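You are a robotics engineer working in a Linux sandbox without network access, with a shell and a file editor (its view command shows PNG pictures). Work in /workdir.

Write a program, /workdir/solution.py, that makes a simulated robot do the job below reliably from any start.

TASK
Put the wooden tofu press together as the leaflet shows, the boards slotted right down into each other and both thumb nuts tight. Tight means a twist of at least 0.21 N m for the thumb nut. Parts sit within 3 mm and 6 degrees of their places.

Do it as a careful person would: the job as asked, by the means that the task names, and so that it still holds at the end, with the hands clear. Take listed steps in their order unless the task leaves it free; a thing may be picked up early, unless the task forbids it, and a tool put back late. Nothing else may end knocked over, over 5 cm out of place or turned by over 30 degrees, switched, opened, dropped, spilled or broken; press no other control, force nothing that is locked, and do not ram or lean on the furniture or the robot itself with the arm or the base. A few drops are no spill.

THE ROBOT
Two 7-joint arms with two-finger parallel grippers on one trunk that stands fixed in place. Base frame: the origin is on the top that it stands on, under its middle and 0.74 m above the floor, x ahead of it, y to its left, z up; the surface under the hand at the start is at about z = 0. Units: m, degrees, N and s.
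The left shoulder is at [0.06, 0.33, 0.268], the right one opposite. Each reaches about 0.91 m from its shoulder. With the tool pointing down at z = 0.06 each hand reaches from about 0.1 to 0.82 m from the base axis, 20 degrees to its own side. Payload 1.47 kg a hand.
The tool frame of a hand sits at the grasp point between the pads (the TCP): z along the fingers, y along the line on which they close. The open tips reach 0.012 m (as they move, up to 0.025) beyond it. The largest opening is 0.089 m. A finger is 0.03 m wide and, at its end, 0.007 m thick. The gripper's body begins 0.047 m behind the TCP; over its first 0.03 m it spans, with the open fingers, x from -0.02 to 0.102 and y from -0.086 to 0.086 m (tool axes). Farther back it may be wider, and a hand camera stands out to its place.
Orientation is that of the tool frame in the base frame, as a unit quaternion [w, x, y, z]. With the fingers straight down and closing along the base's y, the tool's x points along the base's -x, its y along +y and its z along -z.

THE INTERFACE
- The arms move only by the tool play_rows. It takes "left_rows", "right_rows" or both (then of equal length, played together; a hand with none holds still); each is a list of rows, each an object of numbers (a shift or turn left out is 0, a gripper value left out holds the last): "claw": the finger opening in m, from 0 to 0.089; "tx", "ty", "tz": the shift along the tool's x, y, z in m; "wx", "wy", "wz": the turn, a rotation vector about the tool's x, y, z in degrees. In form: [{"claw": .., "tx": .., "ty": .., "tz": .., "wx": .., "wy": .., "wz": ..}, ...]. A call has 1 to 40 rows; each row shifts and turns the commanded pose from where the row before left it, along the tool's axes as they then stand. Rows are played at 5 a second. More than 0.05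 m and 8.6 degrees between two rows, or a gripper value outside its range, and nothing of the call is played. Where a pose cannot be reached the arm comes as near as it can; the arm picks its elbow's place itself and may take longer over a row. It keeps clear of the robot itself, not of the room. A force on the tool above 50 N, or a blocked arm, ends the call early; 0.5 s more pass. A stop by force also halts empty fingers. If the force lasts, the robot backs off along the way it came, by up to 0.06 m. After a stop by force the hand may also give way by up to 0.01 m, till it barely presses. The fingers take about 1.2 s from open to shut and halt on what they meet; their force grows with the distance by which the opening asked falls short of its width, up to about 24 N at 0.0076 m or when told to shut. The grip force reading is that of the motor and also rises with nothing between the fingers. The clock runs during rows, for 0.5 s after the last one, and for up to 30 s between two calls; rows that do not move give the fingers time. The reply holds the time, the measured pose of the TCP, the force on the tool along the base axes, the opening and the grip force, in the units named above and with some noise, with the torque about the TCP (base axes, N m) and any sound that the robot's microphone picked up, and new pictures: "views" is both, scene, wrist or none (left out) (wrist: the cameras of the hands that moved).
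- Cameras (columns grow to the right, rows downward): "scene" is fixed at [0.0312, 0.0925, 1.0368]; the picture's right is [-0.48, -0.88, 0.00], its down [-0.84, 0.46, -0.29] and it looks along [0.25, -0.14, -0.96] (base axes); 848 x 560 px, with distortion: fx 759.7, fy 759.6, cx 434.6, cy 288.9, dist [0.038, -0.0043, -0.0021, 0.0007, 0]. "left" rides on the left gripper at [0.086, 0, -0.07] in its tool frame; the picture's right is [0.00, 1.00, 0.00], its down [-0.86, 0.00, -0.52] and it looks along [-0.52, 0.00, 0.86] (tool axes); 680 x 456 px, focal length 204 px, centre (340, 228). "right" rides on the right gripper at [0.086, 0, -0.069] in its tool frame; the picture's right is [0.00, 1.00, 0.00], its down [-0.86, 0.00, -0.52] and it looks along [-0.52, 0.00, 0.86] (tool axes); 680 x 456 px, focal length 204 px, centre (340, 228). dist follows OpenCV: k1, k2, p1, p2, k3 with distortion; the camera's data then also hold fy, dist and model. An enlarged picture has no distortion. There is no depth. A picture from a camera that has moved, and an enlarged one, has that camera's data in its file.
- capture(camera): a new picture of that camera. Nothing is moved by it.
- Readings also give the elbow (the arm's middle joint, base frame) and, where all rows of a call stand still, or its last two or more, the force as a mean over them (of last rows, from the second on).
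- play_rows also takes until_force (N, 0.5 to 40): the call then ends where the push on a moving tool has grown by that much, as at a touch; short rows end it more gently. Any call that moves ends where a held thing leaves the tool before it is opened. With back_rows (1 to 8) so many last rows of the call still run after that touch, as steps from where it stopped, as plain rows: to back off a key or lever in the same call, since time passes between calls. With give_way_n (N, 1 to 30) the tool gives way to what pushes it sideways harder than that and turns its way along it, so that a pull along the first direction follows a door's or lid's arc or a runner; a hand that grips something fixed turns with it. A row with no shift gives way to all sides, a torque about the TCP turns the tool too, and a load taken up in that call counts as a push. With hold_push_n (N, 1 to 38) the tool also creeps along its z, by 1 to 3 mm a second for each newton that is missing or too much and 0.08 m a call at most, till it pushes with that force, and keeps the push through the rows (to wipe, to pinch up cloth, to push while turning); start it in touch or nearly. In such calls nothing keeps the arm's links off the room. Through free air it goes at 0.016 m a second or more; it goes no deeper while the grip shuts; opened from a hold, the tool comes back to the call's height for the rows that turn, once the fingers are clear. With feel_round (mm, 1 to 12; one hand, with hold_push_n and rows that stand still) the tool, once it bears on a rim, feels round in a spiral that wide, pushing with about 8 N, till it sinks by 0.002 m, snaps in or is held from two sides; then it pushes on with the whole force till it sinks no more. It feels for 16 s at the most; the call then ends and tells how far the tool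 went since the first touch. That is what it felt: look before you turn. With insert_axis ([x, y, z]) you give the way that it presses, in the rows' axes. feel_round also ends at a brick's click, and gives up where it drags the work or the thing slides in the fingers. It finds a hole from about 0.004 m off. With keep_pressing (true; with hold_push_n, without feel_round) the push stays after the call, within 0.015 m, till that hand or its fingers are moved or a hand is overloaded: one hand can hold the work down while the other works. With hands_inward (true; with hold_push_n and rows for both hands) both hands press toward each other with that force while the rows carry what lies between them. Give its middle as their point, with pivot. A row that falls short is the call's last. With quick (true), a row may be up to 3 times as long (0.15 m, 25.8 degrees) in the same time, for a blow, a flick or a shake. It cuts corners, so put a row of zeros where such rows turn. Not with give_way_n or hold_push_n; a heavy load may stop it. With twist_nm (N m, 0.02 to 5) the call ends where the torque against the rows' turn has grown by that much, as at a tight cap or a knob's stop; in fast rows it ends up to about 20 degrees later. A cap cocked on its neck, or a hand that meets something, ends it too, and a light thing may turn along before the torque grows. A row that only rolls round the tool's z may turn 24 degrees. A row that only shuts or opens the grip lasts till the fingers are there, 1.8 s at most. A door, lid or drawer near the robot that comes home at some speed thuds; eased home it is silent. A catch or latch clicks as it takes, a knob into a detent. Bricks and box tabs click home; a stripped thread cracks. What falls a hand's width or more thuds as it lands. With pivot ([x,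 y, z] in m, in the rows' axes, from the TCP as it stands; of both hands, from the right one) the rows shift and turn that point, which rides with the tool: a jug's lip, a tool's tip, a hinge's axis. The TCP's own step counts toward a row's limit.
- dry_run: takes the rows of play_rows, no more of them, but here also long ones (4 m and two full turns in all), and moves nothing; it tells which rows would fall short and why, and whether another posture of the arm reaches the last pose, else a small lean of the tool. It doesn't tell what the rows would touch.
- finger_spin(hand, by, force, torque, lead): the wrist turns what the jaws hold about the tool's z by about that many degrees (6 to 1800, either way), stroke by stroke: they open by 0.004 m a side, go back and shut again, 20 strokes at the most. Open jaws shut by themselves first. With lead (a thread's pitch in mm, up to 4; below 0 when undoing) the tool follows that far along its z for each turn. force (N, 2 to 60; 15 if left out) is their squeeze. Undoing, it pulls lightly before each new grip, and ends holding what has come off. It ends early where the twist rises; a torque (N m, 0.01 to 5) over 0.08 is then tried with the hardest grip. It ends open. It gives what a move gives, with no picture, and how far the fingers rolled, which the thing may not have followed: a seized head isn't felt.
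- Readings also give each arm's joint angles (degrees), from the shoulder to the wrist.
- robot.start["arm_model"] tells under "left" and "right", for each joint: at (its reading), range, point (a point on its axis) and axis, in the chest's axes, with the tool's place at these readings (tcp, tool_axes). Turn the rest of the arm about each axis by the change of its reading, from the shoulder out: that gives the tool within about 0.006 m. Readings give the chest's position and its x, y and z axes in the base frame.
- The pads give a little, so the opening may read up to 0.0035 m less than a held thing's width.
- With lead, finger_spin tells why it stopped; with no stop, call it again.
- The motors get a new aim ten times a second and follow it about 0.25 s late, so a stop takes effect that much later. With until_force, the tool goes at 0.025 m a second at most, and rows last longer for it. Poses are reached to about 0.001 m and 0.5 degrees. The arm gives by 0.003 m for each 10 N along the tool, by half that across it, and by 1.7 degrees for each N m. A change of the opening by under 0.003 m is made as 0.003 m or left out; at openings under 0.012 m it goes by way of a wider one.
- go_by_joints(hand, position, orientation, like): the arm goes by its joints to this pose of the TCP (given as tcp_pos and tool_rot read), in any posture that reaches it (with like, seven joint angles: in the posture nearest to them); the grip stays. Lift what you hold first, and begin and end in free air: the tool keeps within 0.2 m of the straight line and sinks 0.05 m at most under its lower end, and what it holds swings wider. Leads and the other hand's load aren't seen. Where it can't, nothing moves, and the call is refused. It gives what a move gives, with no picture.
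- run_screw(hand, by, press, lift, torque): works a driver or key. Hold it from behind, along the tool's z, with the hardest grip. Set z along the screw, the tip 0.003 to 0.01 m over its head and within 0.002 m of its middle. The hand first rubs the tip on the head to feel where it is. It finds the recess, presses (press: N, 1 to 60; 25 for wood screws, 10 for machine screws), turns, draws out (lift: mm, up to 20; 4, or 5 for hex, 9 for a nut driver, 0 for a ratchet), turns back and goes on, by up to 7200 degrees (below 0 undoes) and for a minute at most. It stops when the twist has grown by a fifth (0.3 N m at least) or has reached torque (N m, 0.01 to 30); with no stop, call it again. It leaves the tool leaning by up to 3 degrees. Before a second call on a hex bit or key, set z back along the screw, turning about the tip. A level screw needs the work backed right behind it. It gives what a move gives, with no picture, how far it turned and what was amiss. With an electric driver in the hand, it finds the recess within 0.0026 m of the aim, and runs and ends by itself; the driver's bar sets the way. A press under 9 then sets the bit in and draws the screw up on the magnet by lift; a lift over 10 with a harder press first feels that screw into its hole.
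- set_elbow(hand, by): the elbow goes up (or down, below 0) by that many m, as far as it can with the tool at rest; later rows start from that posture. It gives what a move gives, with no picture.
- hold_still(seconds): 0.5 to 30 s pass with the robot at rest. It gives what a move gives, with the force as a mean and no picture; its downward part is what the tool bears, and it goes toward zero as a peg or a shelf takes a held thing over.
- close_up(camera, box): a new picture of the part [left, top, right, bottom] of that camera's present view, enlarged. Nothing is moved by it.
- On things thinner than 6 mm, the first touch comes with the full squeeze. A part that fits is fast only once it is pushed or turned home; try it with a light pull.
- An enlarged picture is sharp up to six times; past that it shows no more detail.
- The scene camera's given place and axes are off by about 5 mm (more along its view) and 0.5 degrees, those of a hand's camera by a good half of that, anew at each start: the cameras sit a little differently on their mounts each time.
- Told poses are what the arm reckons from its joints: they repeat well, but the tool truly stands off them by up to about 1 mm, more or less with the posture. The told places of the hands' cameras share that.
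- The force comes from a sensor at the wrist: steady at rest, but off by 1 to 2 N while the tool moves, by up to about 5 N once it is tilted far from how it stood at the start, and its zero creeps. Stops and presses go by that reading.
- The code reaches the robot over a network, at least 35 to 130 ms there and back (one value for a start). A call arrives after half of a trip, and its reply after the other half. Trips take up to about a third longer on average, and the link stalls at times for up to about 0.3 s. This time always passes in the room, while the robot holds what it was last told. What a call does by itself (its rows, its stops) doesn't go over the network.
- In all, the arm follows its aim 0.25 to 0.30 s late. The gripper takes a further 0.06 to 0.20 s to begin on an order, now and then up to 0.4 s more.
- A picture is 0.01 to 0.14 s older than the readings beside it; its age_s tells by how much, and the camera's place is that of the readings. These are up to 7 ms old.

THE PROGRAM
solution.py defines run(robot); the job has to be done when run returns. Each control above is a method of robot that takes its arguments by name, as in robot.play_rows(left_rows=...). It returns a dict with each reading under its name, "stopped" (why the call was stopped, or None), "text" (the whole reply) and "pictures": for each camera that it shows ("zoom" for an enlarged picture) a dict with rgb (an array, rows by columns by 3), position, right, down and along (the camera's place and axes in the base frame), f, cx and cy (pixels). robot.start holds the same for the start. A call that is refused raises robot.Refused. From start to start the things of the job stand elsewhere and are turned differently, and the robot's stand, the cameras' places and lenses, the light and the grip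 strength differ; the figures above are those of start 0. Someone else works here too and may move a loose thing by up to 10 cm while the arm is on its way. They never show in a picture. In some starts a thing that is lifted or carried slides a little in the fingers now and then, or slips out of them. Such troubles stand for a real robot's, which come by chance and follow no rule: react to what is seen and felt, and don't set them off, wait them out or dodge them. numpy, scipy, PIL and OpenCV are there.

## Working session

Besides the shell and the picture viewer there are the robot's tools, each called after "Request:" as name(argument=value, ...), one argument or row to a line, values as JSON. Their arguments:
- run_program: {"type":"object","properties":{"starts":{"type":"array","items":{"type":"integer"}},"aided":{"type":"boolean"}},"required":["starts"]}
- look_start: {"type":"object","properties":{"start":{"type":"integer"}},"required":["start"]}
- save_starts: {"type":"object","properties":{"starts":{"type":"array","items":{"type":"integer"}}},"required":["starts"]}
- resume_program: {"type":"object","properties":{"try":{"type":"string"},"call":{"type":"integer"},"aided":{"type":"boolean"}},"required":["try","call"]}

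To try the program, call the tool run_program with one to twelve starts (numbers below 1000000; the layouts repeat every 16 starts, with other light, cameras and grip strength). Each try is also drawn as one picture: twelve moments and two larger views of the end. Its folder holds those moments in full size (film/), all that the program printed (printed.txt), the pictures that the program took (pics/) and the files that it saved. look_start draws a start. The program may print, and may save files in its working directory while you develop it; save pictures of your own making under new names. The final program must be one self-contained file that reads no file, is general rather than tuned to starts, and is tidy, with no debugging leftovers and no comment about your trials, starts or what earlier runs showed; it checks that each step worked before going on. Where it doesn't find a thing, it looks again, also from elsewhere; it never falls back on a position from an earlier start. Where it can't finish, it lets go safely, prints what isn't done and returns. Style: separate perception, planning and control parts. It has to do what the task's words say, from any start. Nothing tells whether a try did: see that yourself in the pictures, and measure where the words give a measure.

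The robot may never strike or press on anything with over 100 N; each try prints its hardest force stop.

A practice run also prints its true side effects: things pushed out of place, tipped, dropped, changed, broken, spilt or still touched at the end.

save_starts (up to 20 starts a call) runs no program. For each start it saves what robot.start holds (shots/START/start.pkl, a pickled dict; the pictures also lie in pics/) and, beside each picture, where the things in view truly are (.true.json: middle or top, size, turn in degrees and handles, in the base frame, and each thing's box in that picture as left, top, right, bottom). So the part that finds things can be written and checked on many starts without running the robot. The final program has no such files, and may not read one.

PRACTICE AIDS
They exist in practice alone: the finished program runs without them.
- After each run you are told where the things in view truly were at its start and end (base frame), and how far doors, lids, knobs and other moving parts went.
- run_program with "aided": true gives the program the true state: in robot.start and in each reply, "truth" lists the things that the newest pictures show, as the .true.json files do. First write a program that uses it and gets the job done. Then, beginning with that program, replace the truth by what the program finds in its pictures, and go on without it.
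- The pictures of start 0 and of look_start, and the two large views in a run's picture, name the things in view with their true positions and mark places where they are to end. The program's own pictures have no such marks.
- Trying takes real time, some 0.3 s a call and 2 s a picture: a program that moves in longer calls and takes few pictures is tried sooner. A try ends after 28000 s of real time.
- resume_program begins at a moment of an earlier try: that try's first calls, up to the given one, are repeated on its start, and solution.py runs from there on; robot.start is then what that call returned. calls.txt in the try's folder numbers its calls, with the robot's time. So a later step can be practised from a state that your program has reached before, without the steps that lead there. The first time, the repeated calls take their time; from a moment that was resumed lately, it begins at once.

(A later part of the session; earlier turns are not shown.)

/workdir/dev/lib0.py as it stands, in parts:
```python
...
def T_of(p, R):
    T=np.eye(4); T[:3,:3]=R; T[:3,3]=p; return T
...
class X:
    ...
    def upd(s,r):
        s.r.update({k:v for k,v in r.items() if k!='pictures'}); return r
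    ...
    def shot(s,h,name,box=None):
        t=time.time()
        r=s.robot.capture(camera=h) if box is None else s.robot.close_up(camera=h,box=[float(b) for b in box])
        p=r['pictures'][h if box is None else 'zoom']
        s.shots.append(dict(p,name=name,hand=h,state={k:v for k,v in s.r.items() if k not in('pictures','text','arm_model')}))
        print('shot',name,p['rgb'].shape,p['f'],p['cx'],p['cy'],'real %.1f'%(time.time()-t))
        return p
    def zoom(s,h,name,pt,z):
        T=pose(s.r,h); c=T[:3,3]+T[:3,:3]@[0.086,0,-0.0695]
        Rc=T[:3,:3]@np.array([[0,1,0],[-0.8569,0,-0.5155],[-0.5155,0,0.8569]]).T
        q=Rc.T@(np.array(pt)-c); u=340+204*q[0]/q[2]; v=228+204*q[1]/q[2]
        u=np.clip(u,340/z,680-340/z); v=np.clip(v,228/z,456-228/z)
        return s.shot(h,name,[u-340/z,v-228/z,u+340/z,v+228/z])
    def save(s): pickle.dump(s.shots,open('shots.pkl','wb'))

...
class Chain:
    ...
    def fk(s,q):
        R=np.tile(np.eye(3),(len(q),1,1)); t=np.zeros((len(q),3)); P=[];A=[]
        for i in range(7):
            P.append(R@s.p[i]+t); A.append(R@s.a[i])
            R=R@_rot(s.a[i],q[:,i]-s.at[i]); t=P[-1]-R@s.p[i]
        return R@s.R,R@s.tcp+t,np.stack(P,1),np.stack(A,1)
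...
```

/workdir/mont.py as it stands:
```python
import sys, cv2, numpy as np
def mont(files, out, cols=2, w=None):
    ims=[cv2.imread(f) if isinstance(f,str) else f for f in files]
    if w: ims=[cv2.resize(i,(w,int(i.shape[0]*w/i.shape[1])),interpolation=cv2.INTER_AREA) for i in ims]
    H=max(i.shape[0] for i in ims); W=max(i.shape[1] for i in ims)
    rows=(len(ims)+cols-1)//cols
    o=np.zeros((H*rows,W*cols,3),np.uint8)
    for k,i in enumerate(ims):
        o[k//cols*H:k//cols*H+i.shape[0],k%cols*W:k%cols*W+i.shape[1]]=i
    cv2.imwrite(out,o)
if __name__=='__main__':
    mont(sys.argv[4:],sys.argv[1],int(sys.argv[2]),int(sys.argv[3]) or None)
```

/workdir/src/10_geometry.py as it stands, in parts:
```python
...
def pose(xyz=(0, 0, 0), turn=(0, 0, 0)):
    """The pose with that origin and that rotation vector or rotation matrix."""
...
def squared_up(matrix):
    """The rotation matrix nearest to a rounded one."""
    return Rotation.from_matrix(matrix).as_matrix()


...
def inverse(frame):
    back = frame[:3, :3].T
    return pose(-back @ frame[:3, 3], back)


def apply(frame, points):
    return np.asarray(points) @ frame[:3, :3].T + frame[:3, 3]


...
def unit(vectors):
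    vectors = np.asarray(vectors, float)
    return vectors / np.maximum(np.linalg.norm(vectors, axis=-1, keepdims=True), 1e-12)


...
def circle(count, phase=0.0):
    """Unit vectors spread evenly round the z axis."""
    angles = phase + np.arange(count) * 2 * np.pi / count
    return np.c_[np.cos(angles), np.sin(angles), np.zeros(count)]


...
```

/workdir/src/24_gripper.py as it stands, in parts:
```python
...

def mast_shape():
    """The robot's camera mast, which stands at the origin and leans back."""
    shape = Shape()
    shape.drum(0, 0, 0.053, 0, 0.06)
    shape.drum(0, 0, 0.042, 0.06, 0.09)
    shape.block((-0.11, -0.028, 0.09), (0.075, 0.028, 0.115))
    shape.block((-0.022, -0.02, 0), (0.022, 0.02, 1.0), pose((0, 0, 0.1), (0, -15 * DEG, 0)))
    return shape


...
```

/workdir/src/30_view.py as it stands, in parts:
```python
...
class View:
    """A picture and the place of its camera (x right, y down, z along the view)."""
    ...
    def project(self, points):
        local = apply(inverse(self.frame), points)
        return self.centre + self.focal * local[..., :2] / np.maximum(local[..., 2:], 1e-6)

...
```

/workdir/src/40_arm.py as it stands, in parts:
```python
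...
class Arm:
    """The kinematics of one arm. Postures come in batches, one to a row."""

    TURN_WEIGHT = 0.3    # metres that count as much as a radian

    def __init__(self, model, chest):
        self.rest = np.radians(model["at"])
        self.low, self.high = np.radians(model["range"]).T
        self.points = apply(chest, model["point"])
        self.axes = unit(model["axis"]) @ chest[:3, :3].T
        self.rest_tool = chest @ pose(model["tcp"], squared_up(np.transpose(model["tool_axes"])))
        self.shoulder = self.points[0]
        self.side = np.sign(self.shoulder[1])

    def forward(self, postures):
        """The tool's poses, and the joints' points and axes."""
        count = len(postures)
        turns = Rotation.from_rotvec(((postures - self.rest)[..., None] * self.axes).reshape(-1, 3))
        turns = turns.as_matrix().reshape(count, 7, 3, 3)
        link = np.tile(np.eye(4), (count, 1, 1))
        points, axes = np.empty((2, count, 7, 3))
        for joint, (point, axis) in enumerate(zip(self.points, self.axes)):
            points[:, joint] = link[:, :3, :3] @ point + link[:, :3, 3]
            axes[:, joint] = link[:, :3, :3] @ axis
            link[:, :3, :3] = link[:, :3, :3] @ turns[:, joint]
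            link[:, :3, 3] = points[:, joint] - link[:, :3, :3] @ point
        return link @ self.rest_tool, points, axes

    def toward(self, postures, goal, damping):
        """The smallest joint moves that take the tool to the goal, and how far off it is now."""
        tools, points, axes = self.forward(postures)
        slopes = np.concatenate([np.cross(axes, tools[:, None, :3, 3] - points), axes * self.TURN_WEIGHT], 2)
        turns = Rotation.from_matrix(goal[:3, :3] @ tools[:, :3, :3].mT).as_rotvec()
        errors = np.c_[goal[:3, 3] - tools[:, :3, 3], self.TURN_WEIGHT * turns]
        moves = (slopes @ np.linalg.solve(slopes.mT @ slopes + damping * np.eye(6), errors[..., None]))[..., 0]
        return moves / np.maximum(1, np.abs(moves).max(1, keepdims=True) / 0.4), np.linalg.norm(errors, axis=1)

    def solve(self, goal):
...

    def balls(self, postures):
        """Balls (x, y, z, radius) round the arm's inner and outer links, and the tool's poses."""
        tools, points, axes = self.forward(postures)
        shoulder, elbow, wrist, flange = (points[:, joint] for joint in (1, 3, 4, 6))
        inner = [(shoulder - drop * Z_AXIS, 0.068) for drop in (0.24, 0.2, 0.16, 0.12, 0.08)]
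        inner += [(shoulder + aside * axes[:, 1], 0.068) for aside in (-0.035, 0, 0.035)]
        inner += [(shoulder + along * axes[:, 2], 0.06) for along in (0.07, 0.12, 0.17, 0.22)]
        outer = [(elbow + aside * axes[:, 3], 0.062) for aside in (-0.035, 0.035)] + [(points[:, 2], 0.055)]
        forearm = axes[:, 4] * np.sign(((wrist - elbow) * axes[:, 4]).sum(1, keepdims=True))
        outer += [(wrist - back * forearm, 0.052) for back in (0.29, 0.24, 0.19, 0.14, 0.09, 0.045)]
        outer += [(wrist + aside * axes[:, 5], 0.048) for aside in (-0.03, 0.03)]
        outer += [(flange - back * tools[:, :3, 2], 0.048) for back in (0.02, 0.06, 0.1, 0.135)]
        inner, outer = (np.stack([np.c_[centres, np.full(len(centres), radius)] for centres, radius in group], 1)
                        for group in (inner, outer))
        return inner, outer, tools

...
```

View /workdir/pics/a.png

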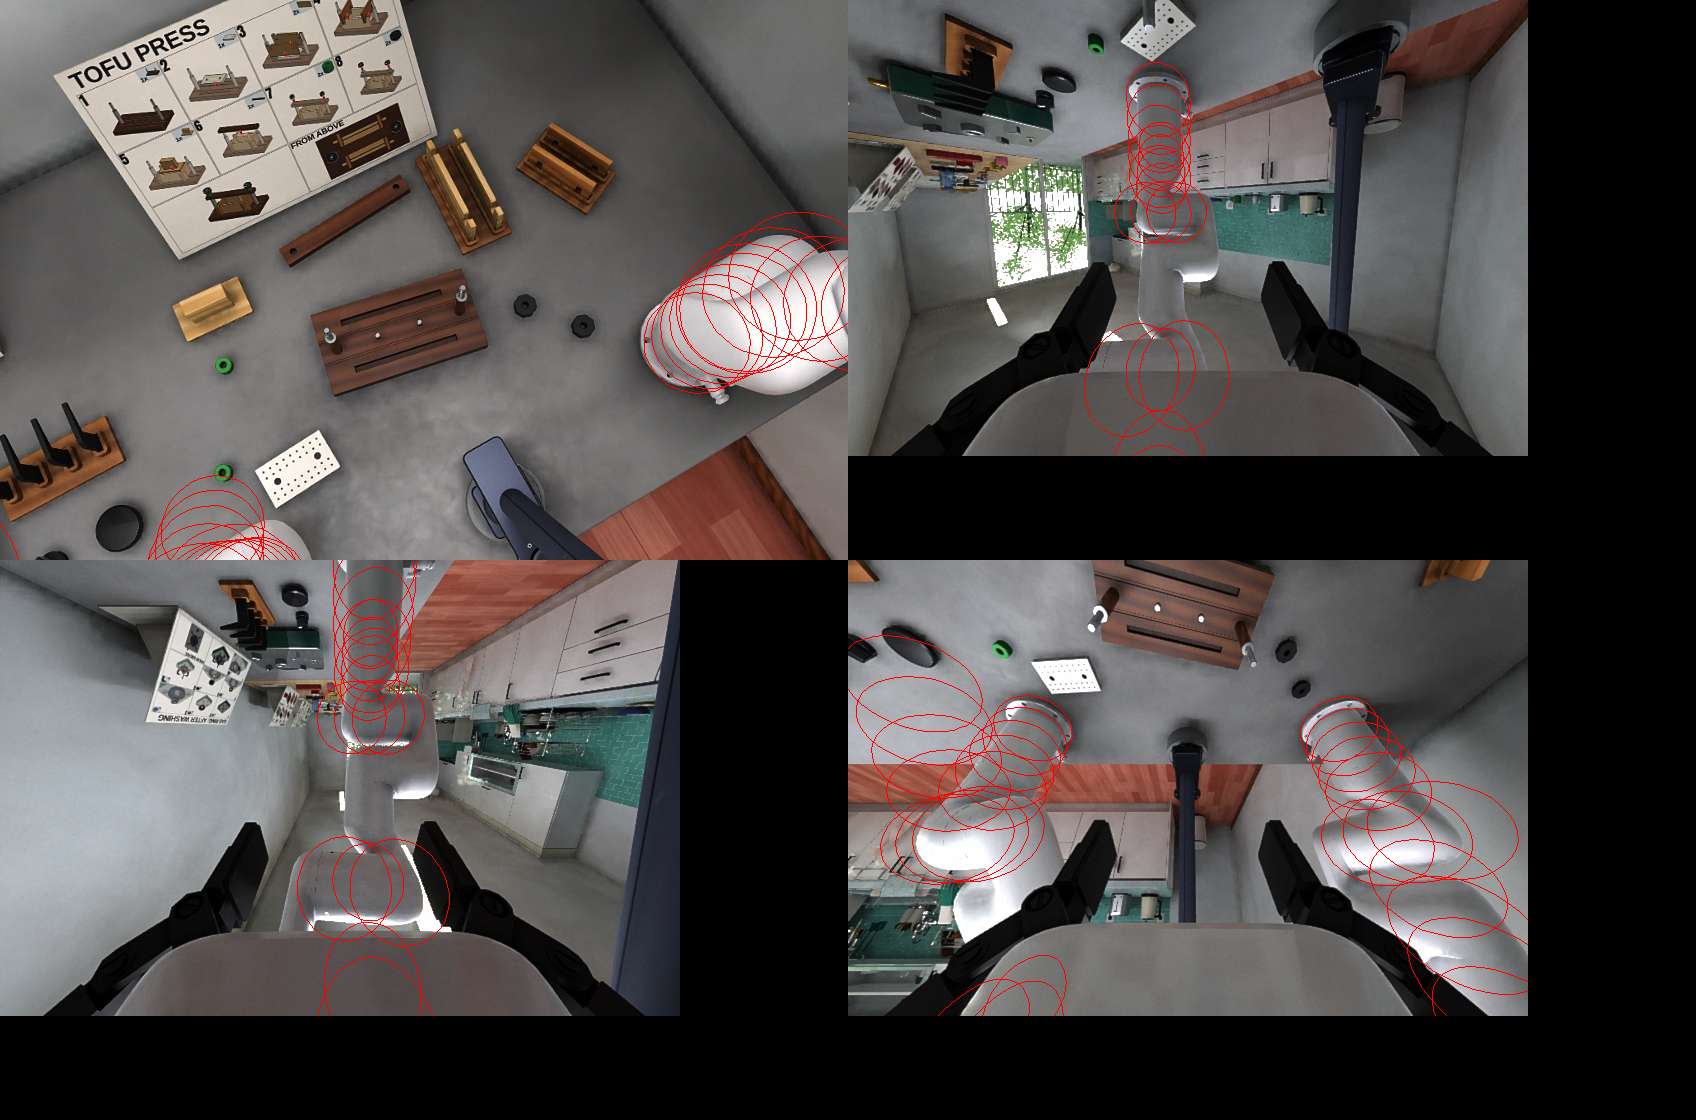

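```bash
cd /workdir; cat dev/lib0.py > solution.py; cat >> solution.py <<'E'
def run(robot):
    x=X(robot); C={h:Chain(robot.start['arm_model'][h]) for h in('left','right')}
    def goq(h,q):
        R,t,_,_=C[h].fk(np.radians([q])); a,b,c,w=Rot.from_matrix(R[0]).as_quat()
        r=x.upd(robot.go_by_joints(hand=h,position=[float(v) for v in t[0]],orientation=[float(v) for v in(w,a,b,c)],like=[float(v) for v in q])); print(h,r[h+'_joint angles'],r[h+'_tcp_pos'])
    park=[0,-25,0,105,0,50,0]
    goq('left',park); goq('right',park)
    def lookat(eye,tg):
        f=np.array(tg)-eye; f/=np.linalg.norm(f); r=np.cross([0,0,1.],f); r/=np.linalg.norm(r); d=np.cross(f,r)
        Rc=np.array([r,d,f]).T; M=np.array([[0,1,0],[-0.8569,0,-0.5155],[-0.5155,0,0.8569]]).T
        R=Rc@M.T@Rot.from_euler('y',25,degrees=True).as_matrix(); return T_of(eye-R@[.086,0,-.07],R)
    for k,q in enumerate([[0,-15,0,100,0,50,0],[90,-15,0,40,0,30,0],[0,-15,0,40,90,40,0]]):
        if k==0: x.jump('left',lookat(np.array([0.25,0.3,0.5]),[0.1,-.33,.5]))
        goq('right',q); x.shot('left','a%d'%k); x.zoom('left','z%d'%k,[0.18,-.33,.5],1.6)
        x.shot('scene','s%d'%k)
    x.save()
E
```

```text
(no output)
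```

Request:
run_program(
  starts=[9],
  aided=true,
)

```text
start 9: the program ran to its end; ended at 17 s after 15 calls; force stops 0; side effects: none; picture: runs/010_start9/film.png
truly, at the start (base frame, m): tofu press base middle [0.269, -0.245, 0.067], turned -91.0 degrees; drain plate middle [0.207, -0.059, 0.006], turned -77.0 degrees; long side board middle [0.354, -0.398, 0.04], turned -176.0 degrees; short end board middle [0.251, -0.552, 0.035], turned 163.0 degrees; long side board middle [0.357, -0.44, 0.04], turned -176.0 degrees; short end board middle [0.239, -0.592, 0.035], turned 163.0 degrees; wooden plunger middle [0.445, 0.029, 0.029], turned 98.0 degrees; press bar middle [0.391, -0.169, 0.007], turned 101.0 degrees; rubber buffer middle [0.438, -0.321, 0.008], turned -79.0 degrees; rubber buffer middle [0.328, -0.008, 0.008], turned -56.0 degrees; thumb nut middle [0.112, -0.252, 0.009], turned 168.0 degrees; long board rack middle [0.356, -0.419, 0.01], turned -86.0 degrees; leaflet middle [0.58, -0.292, 0.133], turned -95.0 degrees; iron pot prong middle [0.345, 0.175, 0.044], turned -180.0 degrees; short board rack middle [0.245, -0.572, 0.01], turned -107.0 degrees; iron pot prong middle [0.345, 0.215, 0.044], turned -180.0 degrees
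truly, at the end (base frame, m): tofu press base middle [0.269, -0.245, 0.067], turned -91.0 degrees; drain plate middle [0.207, -0.059, 0.006], turned -77.0 degrees; long side board middle [0.354, -0.398, 0.04], turned -176.0 degrees; short end board middle [0.251, -0.552, 0.035], turned 163.0 degrees; long side board middle [0.357, -0.44, 0.04], turned -176.0 degrees; short end board middle [0.239, -0.592, 0.035], turned 163.0 degrees; wooden plunger middle [0.445, 0.029, 0.029], turned 98.0 degrees; press bar middle [0.391, -0.169, 0.007], turned 101.0 degrees; rubber buffer middle [0.438, -0.321, 0.008], turned -79.0 degrees; rubber buffer middle [0.328, -0.008, 0.008], turned -56.0 degrees; thumb nut middle [0.112, -0.252, 0.009], turned 168.0 degrees; thumb nut middle [0.116, -0.436, 0.009], turned 103.0 degrees
left [0.5, -25.2, -0.4, 105.2, -0.2, 49.7, 0.0] [0.545, 0.3304, 0.5912]
right [-0.5, -24.9, 0.5, 104.8, 0.1, 50.1, -0.2] [0.5457, -0.3297, 0.5917]
left jump [0.224 0.193 0.49 ] err [-0.7  0.1  0.1] [-0.11 -0.05 -0.02] None dq 0.7 moved 89.0 dt 2.6 real 1.0
right [-0.5, -14.9, 0.5, 99.8, 0.3, 50.1, -0.1] [0.5977, -0.3299, 0.5513]
shot a0 (456, 680, 3) 203.6 340.0 228.0 real 0.5
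shot z0 (456, 680, 3) 325.8 295.7 91.2 real 0.3
shot s0 (560, 848, 3) 344.4 434.6 288.9 real 0.6
right [85.8, -14.9, 1.7, 39.9, 3.4, 30.0, -1.2] [0.0594, -0.122, 1.1118]
shot a1 (456, 680, 3) 203.6 340.0 228.0 real 0.4
shot z1 (456, 680, 3) 325.8 295.7 91.2 real 0.3
shot s1 (560, 848, 3) 344.4 434.6 288.9 real 0.6
right [2.4, -14.9, -0.6, 39.9, 88.6, 39.5, -0.3] [0.2104, -0.2294, 1.1237]
shot a2 (456, 680, 3) 203.6 340.0 228.0 real 0.4
shot z2 (456, 680, 3) 325.8 295.7 91.2 real 0.3
shot s2 (560, 848, 3) 344.4 434.6 288.9 real 0.6
```

```bash
cd /workdir; python3 - <<'E'
s=open('src/40_arm.py').read()
a=s.index('    TURN_WEIGHT'); b=s.index('    def toward')
s=s[:a]+'''    TURN_WEIGHT = 0.3    # metres that count as much as a radian

    def __init__(self, model, chest):
        self.low, self.high = np.radians(model["range"]).T
        self.points = apply(chest, model["point"])
        self.axes = unit(model["axis"]) @ chest[:3, :3].T
        self.tool = chest @ pose(model["tcp"], squared_up(np.transpose(model["tool_axes"])))
        self.tool, self.points, self.axes, _ = (part[0] for part in self.forward(-np.radians([model["at"]])))
        self.shoulder = self.points[0]
        self.side = np.sign(self.shoulder[1])

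    def forward(self, postures):
        """The tool's poses, the joints' points and axes, and how each link has moved from the zero posture."""
        count = len(postures)
        turns = Rotation.from_rotvec((postures[..., None] * self.axes).reshape(-1, 3))
        turns = turns.as_matrix().reshape(count, 7, 3, 3)
        links = np.tile(np.eye(4), (count, 8, 1, 1))
        points, axes = np.empty((2, count, 7, 3))
        for joint, (point, axis) in enumerate(zip(self.points, self.axes)):
            before, after = links[:, joint], links[:, joint + 1]
            points[:, joint] = before[:, :3, :3] @ point + before[:, :3, 3]
            axes[:, joint] = before[:, :3, :3] @ axis
            after[:, :3, :3] = before[:, :3, :3] @ turns[:, joint]
            after[:, :3, 3] = points[:, joint] - after[:, :3, :3] @ point
        return links[:, 7] @ self.tool, points, axes, links

'''+s[b:]
s=s.replace("tools, points, axes = self.forward(postures)\n        slopes","tools, points, axes, _ = self.forward(postures)\n        slopes")
a=s.index('    def balls')
s=s[:a]+'''    def balls(self, postures):
        """The link balls (x, y, z, radius) in each posture, and the tool's poses."""
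        tools, _, _, links = self.forward(postures)
        frames = links[:, BALL_LINKS]
        centres = (frames[..., :3, :3] @ (self.shoulder + LINK_BALLS[:, :3])[..., None])[..., 0] + frames[..., :3, 3]
        return np.concatenate([centres, np.broadcast_to(LINK_BALLS[:, 3:], (*centres.shape[:2], 1))], 2), tools

    def all_balls(self, posture):
        """Balls round the whole arm and its hand."""
        balls, tools = self.balls(posture[None])
        return np.r_[balls[0], np.c_[apply(tools[0], HAND_BALLS[:, :3]), HAND_BALLS[:, 3]]]
'''
open('src/40_arm.py','w').write(s)
s=open('src/24_gripper.py').read()
s=s.replace('''def mast_shape''','''def link_balls():
    """Balls (x, y, z, radius) round an arm in its zero posture, from its shoulder, and their links."""
    tubes = [
        (0, (0, 0, -275, 64), (0, 0, -275, 64)),
        (0, (0, 0, -230, 50), (0, 0, -120, 50)),
        (1, (0, 0, -90, 50), (0, -20, 0, 52)),
        (1, (0, -40, 0, 52), (0, 0, 0, 50)),
        (2, (0, 70, 0, 52), (0, 70, 80, 52)),
        (2, (0, 35, 110, 52), (0, 0, 140, 50)),
        (3, (0, 0, 175, 50), (20, 0, 240, 52)),
        (3, (52, 30, 293, 52), (52, -10, 293, 52)),
        (4, (52, -65, 293, 50), (130, -50, 230, 50)),
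        (4, (130, -20, 190, 48), (130, 0, 150, 45)),
        (5, (130, 0, 115, 44), (130, 0, 50, 44)),
        (5, (130, 40, 10, 44), (130, 45, -50, 44)),
        (6, (130, 0, -50, 44), (170, 0, -50, 44)),
        (6, (206, 0, -25, 44), (206, 0, -130, 42)),
    ]
    balls, links = [], []
    for link, start, end in tubes:
        count = int(np.ceil(np.linalg.norm(np.subtract(end, start)) / 30)) + 1
        balls += list(np.linspace(start, end, count) * MM)
        links += [link] * count
    return np.array(balls), np.array(links)


LINK_BALLS, BALL_LINKS = link_balls()
HAND_BALLS = np.array([(0, 0, -110, 75), (0, -40, -40, 60), (0, 40, -40, 60), (80, 0, -90, 45)]) * MM


def mast_shape''')
open('src/24_gripper.py','w').write(s)
E
cat > dev/t.py <<'E'
exec(open('dev/L.py').read())
S={s['name']:s for s in pickle.load(open('runs/010_start9/shots.pkl','rb'))}
S9={s['name']:s for s in pickle.load(open('runs/009_start0/shots.pkl','rb'))}
st=pickle.load(open('shots/0/start.pkl','rb')); A={h:Arm(st['arm_model'][h],pose(st['chest position'])) for h in('left','right')}
ims=[]
for s,box in ((S['z0'],(0,0,680,456)),(S['z1'],(170,0,510,456)),(S['z2'],(170,0,510,456)),(S9['arm0'],(200,50,420,400)),(S['a1'],(230,0,450,300)),(S['a2'],(230,0,450,300))):
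    v=View(s); k=760/(box[3]-box[1]) if box[0] else 1.6; im=cv2.resize((255*(s['rgb'][...,::-1]/255)**1.5).astype(np.uint8),None,fx=k,fy=k,interpolation=cv2.INTER_CUBIC)
    m=np.zeros(im.shape[:2],np.uint8)
    for h in (['left'] if s is S9['arm0'] else ['right']):
        q=np.radians(s['state'][h+'_joint angles'])
        for b in A[h].balls(q[None])[0][0]:
            d=b[:3]-v.eye; L=np.linalg.norm(d)
            if apply(inverse(v.frame),b[:3])[2]<b[3]+.1: continue
            u=unit(np.cross(d,(.1,.2,1))); w=np.cross(d/L,u); c=circle(40)
            rr=b[3]/np.sqrt(1-(b[3]/L)**2)
            cv2.fillPoly(m,[((v.project(b[:3]+rr*(c[:,:1]*u+c[:,1:2]*w))+.5)*k).astype(np.int32)],1)
            cv2.circle(im,tuple(int(x) for x in (v.project(b[:3])+.5)*k),2,(255,0,0),-1)
    cv2.drawContours(im,cv2.findContours(m,cv2.RETR_LIST,cv2.CHAIN_APPROX_NONE)[0],-1,(0,0,255),1)
    ims.append(im[int(box[1]*k):int(box[3]*k),int(box[0]*k):int(box[2]*k)])
ims[0]=ims[0][:,100:750]
mont(ims,'pics/a.png',3)
E
python3 dev/t.py
```

```text
(no output)
```

View /workdir/pics/a.png

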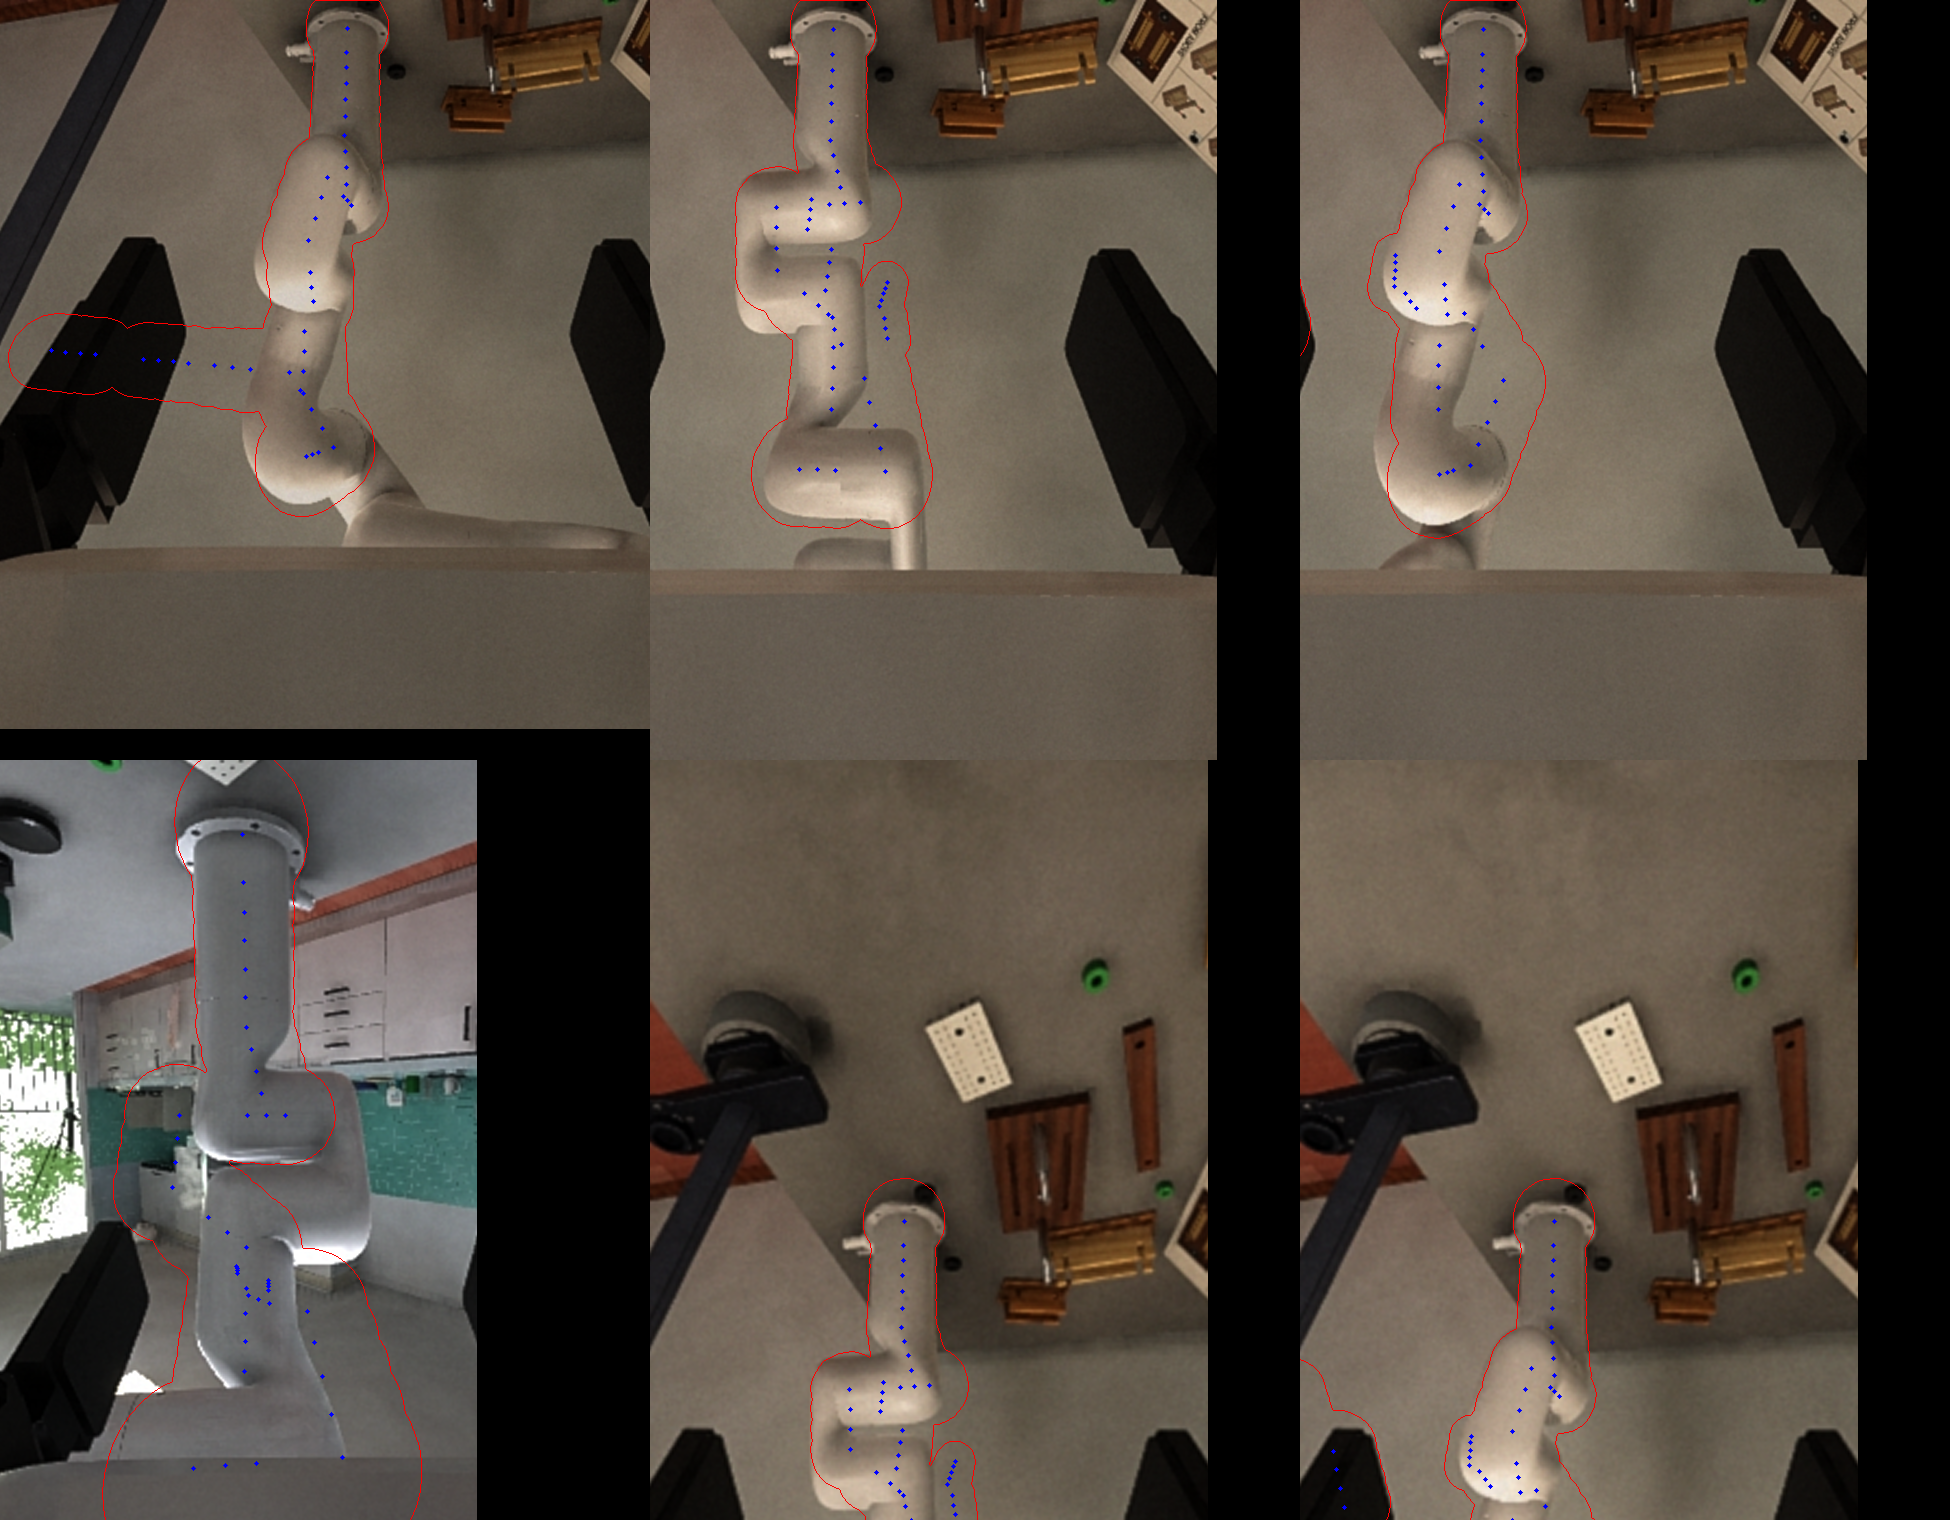

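```bash
cd /workdir; python3 - <<'E'
exec(open('dev/L.py').read())
st=pickle.load(open('shots/0/start.pkl','rb')); A={h:Arm(st['arm_model'][h],pose(st['chest position'])) for h in('left','right')}
a=A['right']; print((a.points-a.shoulder)*1e3, (a.tool[:3,3]-a.shoulder)*1e3, a.tool[:3,:3])
E
cat dev/lib0.py > solution.py; cat >> solution.py <<'E'
def run(robot):
    x=X(robot); C={h:Chain(robot.start['arm_model'][h]) for h in('left','right')}
    def goq(h,q):
        R,t,_,_=C[h].fk(np.radians([q])); a,b,c,w=Rot.from_matrix(R[0]).as_quat()
        r=x.upd(robot.go_by_joints(hand=h,position=[float(v) for v in t[0]],orientation=[float(v) for v in(w,a,b,c)],like=[float(v) for v in q]))
    park=[0,-25,0,105,0,50,0]
    goq('left',park); goq('right',park)
    def lookat(eye,tg):
        f=np.array(tg)-eye; f/=np.linalg.norm(f); r=np.cross([0,0,1.],f); r/=np.linalg.norm(r); d=np.cross(f,r)
        Rc=np.array([r,d,f]).T; M=np.array([[0,1,0],[-0.8569,0,-0.5155],[-0.5155,0,0.8569]]).T
        R=Rc@M.T@Rot.from_euler('y',0,degrees=True).as_matrix(); return T_of(eye-R@[.086,0,-.07],R)
    x.jump('left',lookat(np.array([0.2,0.3,0.55]),[0.2,-.33,.75]))
    for k,q in enumerate([[0,-15,0,110,0,85,0],[0,-15,90,110,0,85,0],[0,-15,0,110,-90,60,0],[0,-15,0,110,90,60,0]]):
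        goq('right',q); x.zoom('left','z%d'%k,[0.2,-.33,.5],2.2)
    x.save()
E
```

```text
[[   0.       0.       0.   ]
 [  -0.       0.       0.   ]
 [   0.021   -0.027  292.989]
 [  52.508    0.041  293.058]
 [ -24.959    0.043  635.544]
 [ -24.959    0.043  635.544]
 [-100.982    0.022  732.485]] [-100.981    0.055  882.285] [[-1. -0. -0.]
 [ 0. -1.  0.]
 [-0.  0.  1.]]
```

Request:
run_program(
  starts=[9],
  aided=true,
)

```text
start 9: the program crashed; ended at 12 s after 6 calls; force stops 0; side effects: none; picture: runs/011_start9/film.png
truly, at the start (base frame, m): tofu press base middle [0.269, -0.245, 0.067], turned -91.0 degrees; drain plate middle [0.207, -0.059, 0.006], turned -77.0 degrees; long side board middle [0.354, -0.398, 0.04], turned -176.0 degrees; short end board middle [0.251, -0.552, 0.035], turned 163.0 degrees; long side board middle [0.357, -0.44, 0.04], turned -176.0 degrees; short end board middle [0.239, -0.592, 0.035], turned 163.0 degrees; wooden plunger middle [0.445, 0.029, 0.029], turned 98.0 degrees; press bar middle [0.391, -0.169, 0.007], turned 101.0 degrees; rubber buffer middle [0.438, -0.321, 0.008], turned -79.0 degrees; rubber buffer middle [0.328, -0.008, 0.008], turned -56.0 degrees; thumb nut middle [0.112, -0.252, 0.009], turned 168.0 degrees; long board rack middle [0.356, -0.419, 0.01], turned -86.0 degrees; leaflet middle [0.58, -0.292, 0.133], turned -95.0 degrees; iron pot prong middle [0.345, 0.175, 0.044], turned -180.0 degrees; short board rack middle [0.245, -0.572, 0.01], turned -107.0 degrees; iron pot prong middle [0.345, 0.215, 0.044], turned -180.0 degrees
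truly, at the end (base frame, m): tofu press base middle [0.269, -0.245, 0.067], turned -91.0 degrees; drain plate middle [0.207, -0.059, 0.006], turned -77.0 degrees; long side board middle [0.354, -0.398, 0.04], turned -176.0 degrees; short end board middle [0.251, -0.552, 0.035], turned 163.0 degrees; long side board middle [0.357, -0.44, 0.04], turned -176.0 degrees; short end board middle [0.239, -0.592, 0.035], turned 163.0 degrees; wooden plunger middle [0.445, 0.029, 0.029], turned 98.0 degrees; press bar middle [0.391, -0.169, 0.007], turned 101.0 degrees; rubber buffer middle [0.438, -0.321, 0.008], turned -79.0 degrees; rubber buffer middle [0.328, -0.008, 0.008], turned -56.0 degrees; thumb nut middle [0.112, -0.252, 0.009], turned 168.0 degrees; thumb nut middle [0.116, -0.436, 0.009], turned 103.0 degrees; leaflet middle [0.58, -0.292, 0.133], turned -95.0 degrees; long board rack middle [0.356, -0.419, 0.01], turned -86.0 degrees
left jump [0.2   0.212 0.617] err [-0.1  0.4 -0.1] [ 0.18  0.07 -0.04] None dq 126.6 moved 97.0 dt 2.8 real 1.2
shot z0 (456, 680, 3) 447.9 339.0 409.1 real 0.4
Traceback (most recent call last):
  File "solution.py", line 111, in run
    goq('right',q); x.zoom('left','z%d'%k,[0.2,-.33,.5],2.2)
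    ~~~^^^^^^^^^^^
  File "solution.py", line 102, in goq
    r=x.upd(robot.go_by_joints(hand=h,position=[float(v) for v in t[0]],orientation=[float(v) for v in(w,a,b,c)],like=[float(v) for v in q]))
            ~~~~~~~~~~~~~~~~~~^^^^^^^^^^^^^^^^^^^^^^^^^^^^^^^^^^^^^^^^^^^^^^^^^^^^^^^^^^^^^^^^^^^^^^^^^^^^^^^^^^^^^^^^^^^^^^^^^^^^^^^^^^^^^^
Refused: it found no way there; nothing moved
```

```bash
cd /workdir; python3 - <<'E'
s=open('solution.py').read()
s=s.replace("[[0,-15,0,110,0,85,0],[0,-15,90,110,0,85,0],[0,-15,0,110,-90,60,0],[0,-15,0,110,90,60,0]]","[[0,-15,0,110,0,85,0],[0,-15,0,110,-90,60,0],[0,-15,0,110,90,60,0],[45,-15,0,120,0,85,0],[85,-45,0,150,0,75,0]]")
s=s.replace("        goq('right',q); x.zoom('left','z%d'%k,[0.2,-.33,.5],2.2)","        try: goq('right',q); x.zoom('left','z%d'%k,[0.2,-.33,.5],2.0)\n        except robot.Refused as e: print(k,e)")
s=s.replace("np.array([0.2,0.3,0.55]),[0.2,-.33,.75]","np.array([0.25,0.3,0.5]),[0.2,-.33,.75]")
open('solution.py','w').write(s)
s=open('src/24_gripper.py').read()
a=s.index('    tubes = ['); b=s.index('    balls, links = [], []')
s=s[:a]+'''    tubes = [
        (0, (0, 0, -290, 66), (0, 0, -290, 66)),
        (0, (0, 0, -230, 50), (0, 0, -120, 50)),
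        (1, (0, 0, -90, 50), (0, 0, 0, 54)),
        (2, (0, 40, 0, 52), (0, 72, 0, 54)),
        (2, (0, 72, 30, 50), (0, 72, 105, 54)),
        (2, (0, 35, 105, 52), (0, 0, 105, 54)),
        (3, (0, 0, 140, 48), (0, 10, 230, 48)),
        (3, (25, 30, 270, 52), (52, 30, 293, 52)),
        (4, (52, 0, 293, 50), (52, -55, 293, 52)),
        (4, (25, -70, 335, 40), (-25, -60, 390, 48)),
        (4, (-25, -25, 395, 46), (-25, 0, 400, 46)),
        (5, (-25, 0, 440, 42), (-25, 0, 540, 42)),
        (5, (-25, 20, 580, 42), (-25, 30, 635, 44)),
        (6, (-25, 0, 635, 42), (-25, -25, 635, 44)),
        (6, (-60, -25, 635, 40), (-101, 0, 635, 44)),
        (6, (-101, 0, 660, 42), (-101, 0, 720, 42)),
    ]
'''+s[b:]
s=s.replace("round an arm in its zero posture","round the right arm in its zero posture")
open('src/24_gripper.py','w').write(s)
s=open('src/40_arm.py').read()
s=s.replace("        self.side = np.sign(self.shoulder[1])\n","        self.side = np.sign(self.shoulder[1])\n        self.ball_centres = self.shoulder + LINK_BALLS[:, :3] * (1, -self.side, 1)\n")
s=s.replace("(self.shoulder + LINK_BALLS[:, :3])[..., None]","self.ball_centres[..., None]")
open('src/40_arm.py','w').write(s)
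E
```

```text
(no output)
```

Request:
run_program(
  starts=[9],
  aided=true,
)

```text
start 9: the program ran to its end; ended at 23 s after 13 calls; force stops 0; side effects: none; picture: runs/012_start9/film.png
truly, at the start (base frame, m): tofu press base middle [0.269, -0.245, 0.067], turned -91.0 degrees; drain plate middle [0.207, -0.059, 0.006], turned -77.0 degrees; long side board middle [0.354, -0.398, 0.04], turned -176.0 degrees; short end board middle [0.251, -0.552, 0.035], turned 163.0 degrees; long side board middle [0.357, -0.44, 0.04], turned -176.0 degrees; short end board middle [0.239, -0.592, 0.035], turned 163.0 degrees; wooden plunger middle [0.445, 0.029, 0.029], turned 98.0 degrees; press bar middle [0.391, -0.169, 0.007], turned 101.0 degrees; rubber buffer middle [0.438, -0.321, 0.008], turned -79.0 degrees; rubber buffer middle [0.328, -0.008, 0.008], turned -56.0 degrees; thumb nut middle [0.112, -0.252, 0.009], turned 168.0 degrees; long board rack middle [0.356, -0.419, 0.01], turned -86.0 degrees; leaflet middle [0.58, -0.292, 0.133], turned -95.0 degrees; iron pot prong middle [0.345, 0.175, 0.044], turned -180.0 degrees; short board rack middle [0.245, -0.572, 0.01], turned -107.0 degrees; iron pot prong middle [0.345, 0.215, 0.044], turned -180.0 degrees
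truly, at the end (base frame, m): tofu press base middle [0.269, -0.245, 0.067], turned -91.0 degrees; drain plate middle [0.207, -0.059, 0.006], turned -77.0 degrees; long side board middle [0.354, -0.398, 0.04], turned -176.0 degrees; short end board middle [0.251, -0.552, 0.035], turned 163.0 degrees; long side board middle [0.357, -0.44, 0.04], turned -176.0 degrees; short end board middle [0.239, -0.592, 0.035], turned 163.0 degrees; wooden plunger middle [0.445, 0.029, 0.029], turned 98.0 degrees; press bar middle [0.391, -0.169, 0.007], turned 101.0 degrees; rubber buffer middle [0.438, -0.321, 0.008], turned -79.0 degrees; rubber buffer middle [0.328, -0.008, 0.008], turned -56.0 degrees; thumb nut middle [0.112, -0.252, 0.009], turned 168.0 degrees; thumb nut middle [0.116, -0.436, 0.009], turned 103.0 degrees; burner cap middle [0.215, 0.195, 0.008], turned 90.0 degrees; iron pot prong middle [0.345, 0.175, 0.044], turned -180.0 degrees; iron pot prong middle [0.345, 0.215, 0.044], turned -180.0 degrees
left jump [0.243 0.217 0.573] err [0.1 0.  0.5] [-0.17 -0.03  0.07] None dq 111.2 moved 87.0 dt 2.7 real 1.0
shot z0 (456, 680, 3) 407.2 340.2 390.2 real 0.4
shot z1 (456, 680, 3) 407.2 340.2 390.2 real 0.6
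shot z2 (456, 680, 3) 407.2 340.0 390.2 real 0.4
shot z3 (456, 680, 3) 407.2 340.0 390.2 real 0.6
shot z4 (456, 680, 3) 407.2 340.0 390.2 real 0.3
```

```bash
cd /workdir; cat > dev/t.py <<'E'
exec(open('dev/L.py').read())
S={s['name']:s for s in pickle.load(open('runs/012_start9/shots.pkl','rb'))}
st=pickle.load(open('shots/0/start.pkl','rb')); A={h:Arm(st['arm_model'][h],pose(st['chest position'])) for h in('left','right')}
ims=[]
for s in S.values():
    v=View(s); k=1.6; im=cv2.resize((255*(s['rgb'][...,::-1]/255)**1.2).astype(np.uint8),None,fx=k,fy=k,interpolation=cv2.INTER_CUBIC)
    m=np.zeros(im.shape[:2],np.uint8)
    q=np.radians(s['state']['right_joint angles'])
    for b in A['right'].balls(q[None])[0][0]:
        d=b[:3]-v.eye; L=np.linalg.norm(d)
        u=unit(np.cross(d,(.1,.2,1))); w=np.cross(d/L,u); c=circle(40)
        rr=b[3]/np.sqrt(1-(b[3]/L)**2)
        cv2.fillPoly(m,[((v.project(b[:3]+rr*(c[:,:1]*u+c[:,1:2]*w))+.5)*k).astype(np.int32)],1)
        cv2.circle(im,tuple(int(x) for x in (v.project(b[:3])+.5)*k),2,(255,0,0),-1)
    cv2.drawContours(im,cv2.findContours(m,cv2.RETR_LIST,cv2.CHAIN_APPROX_NONE)[0],-1,(0,0,255),1)
    ims.append(im[:620,230:900])
mont(ims,'pics/a.png',3)
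E
python3 dev/t.py
```

```text
(no output)
```

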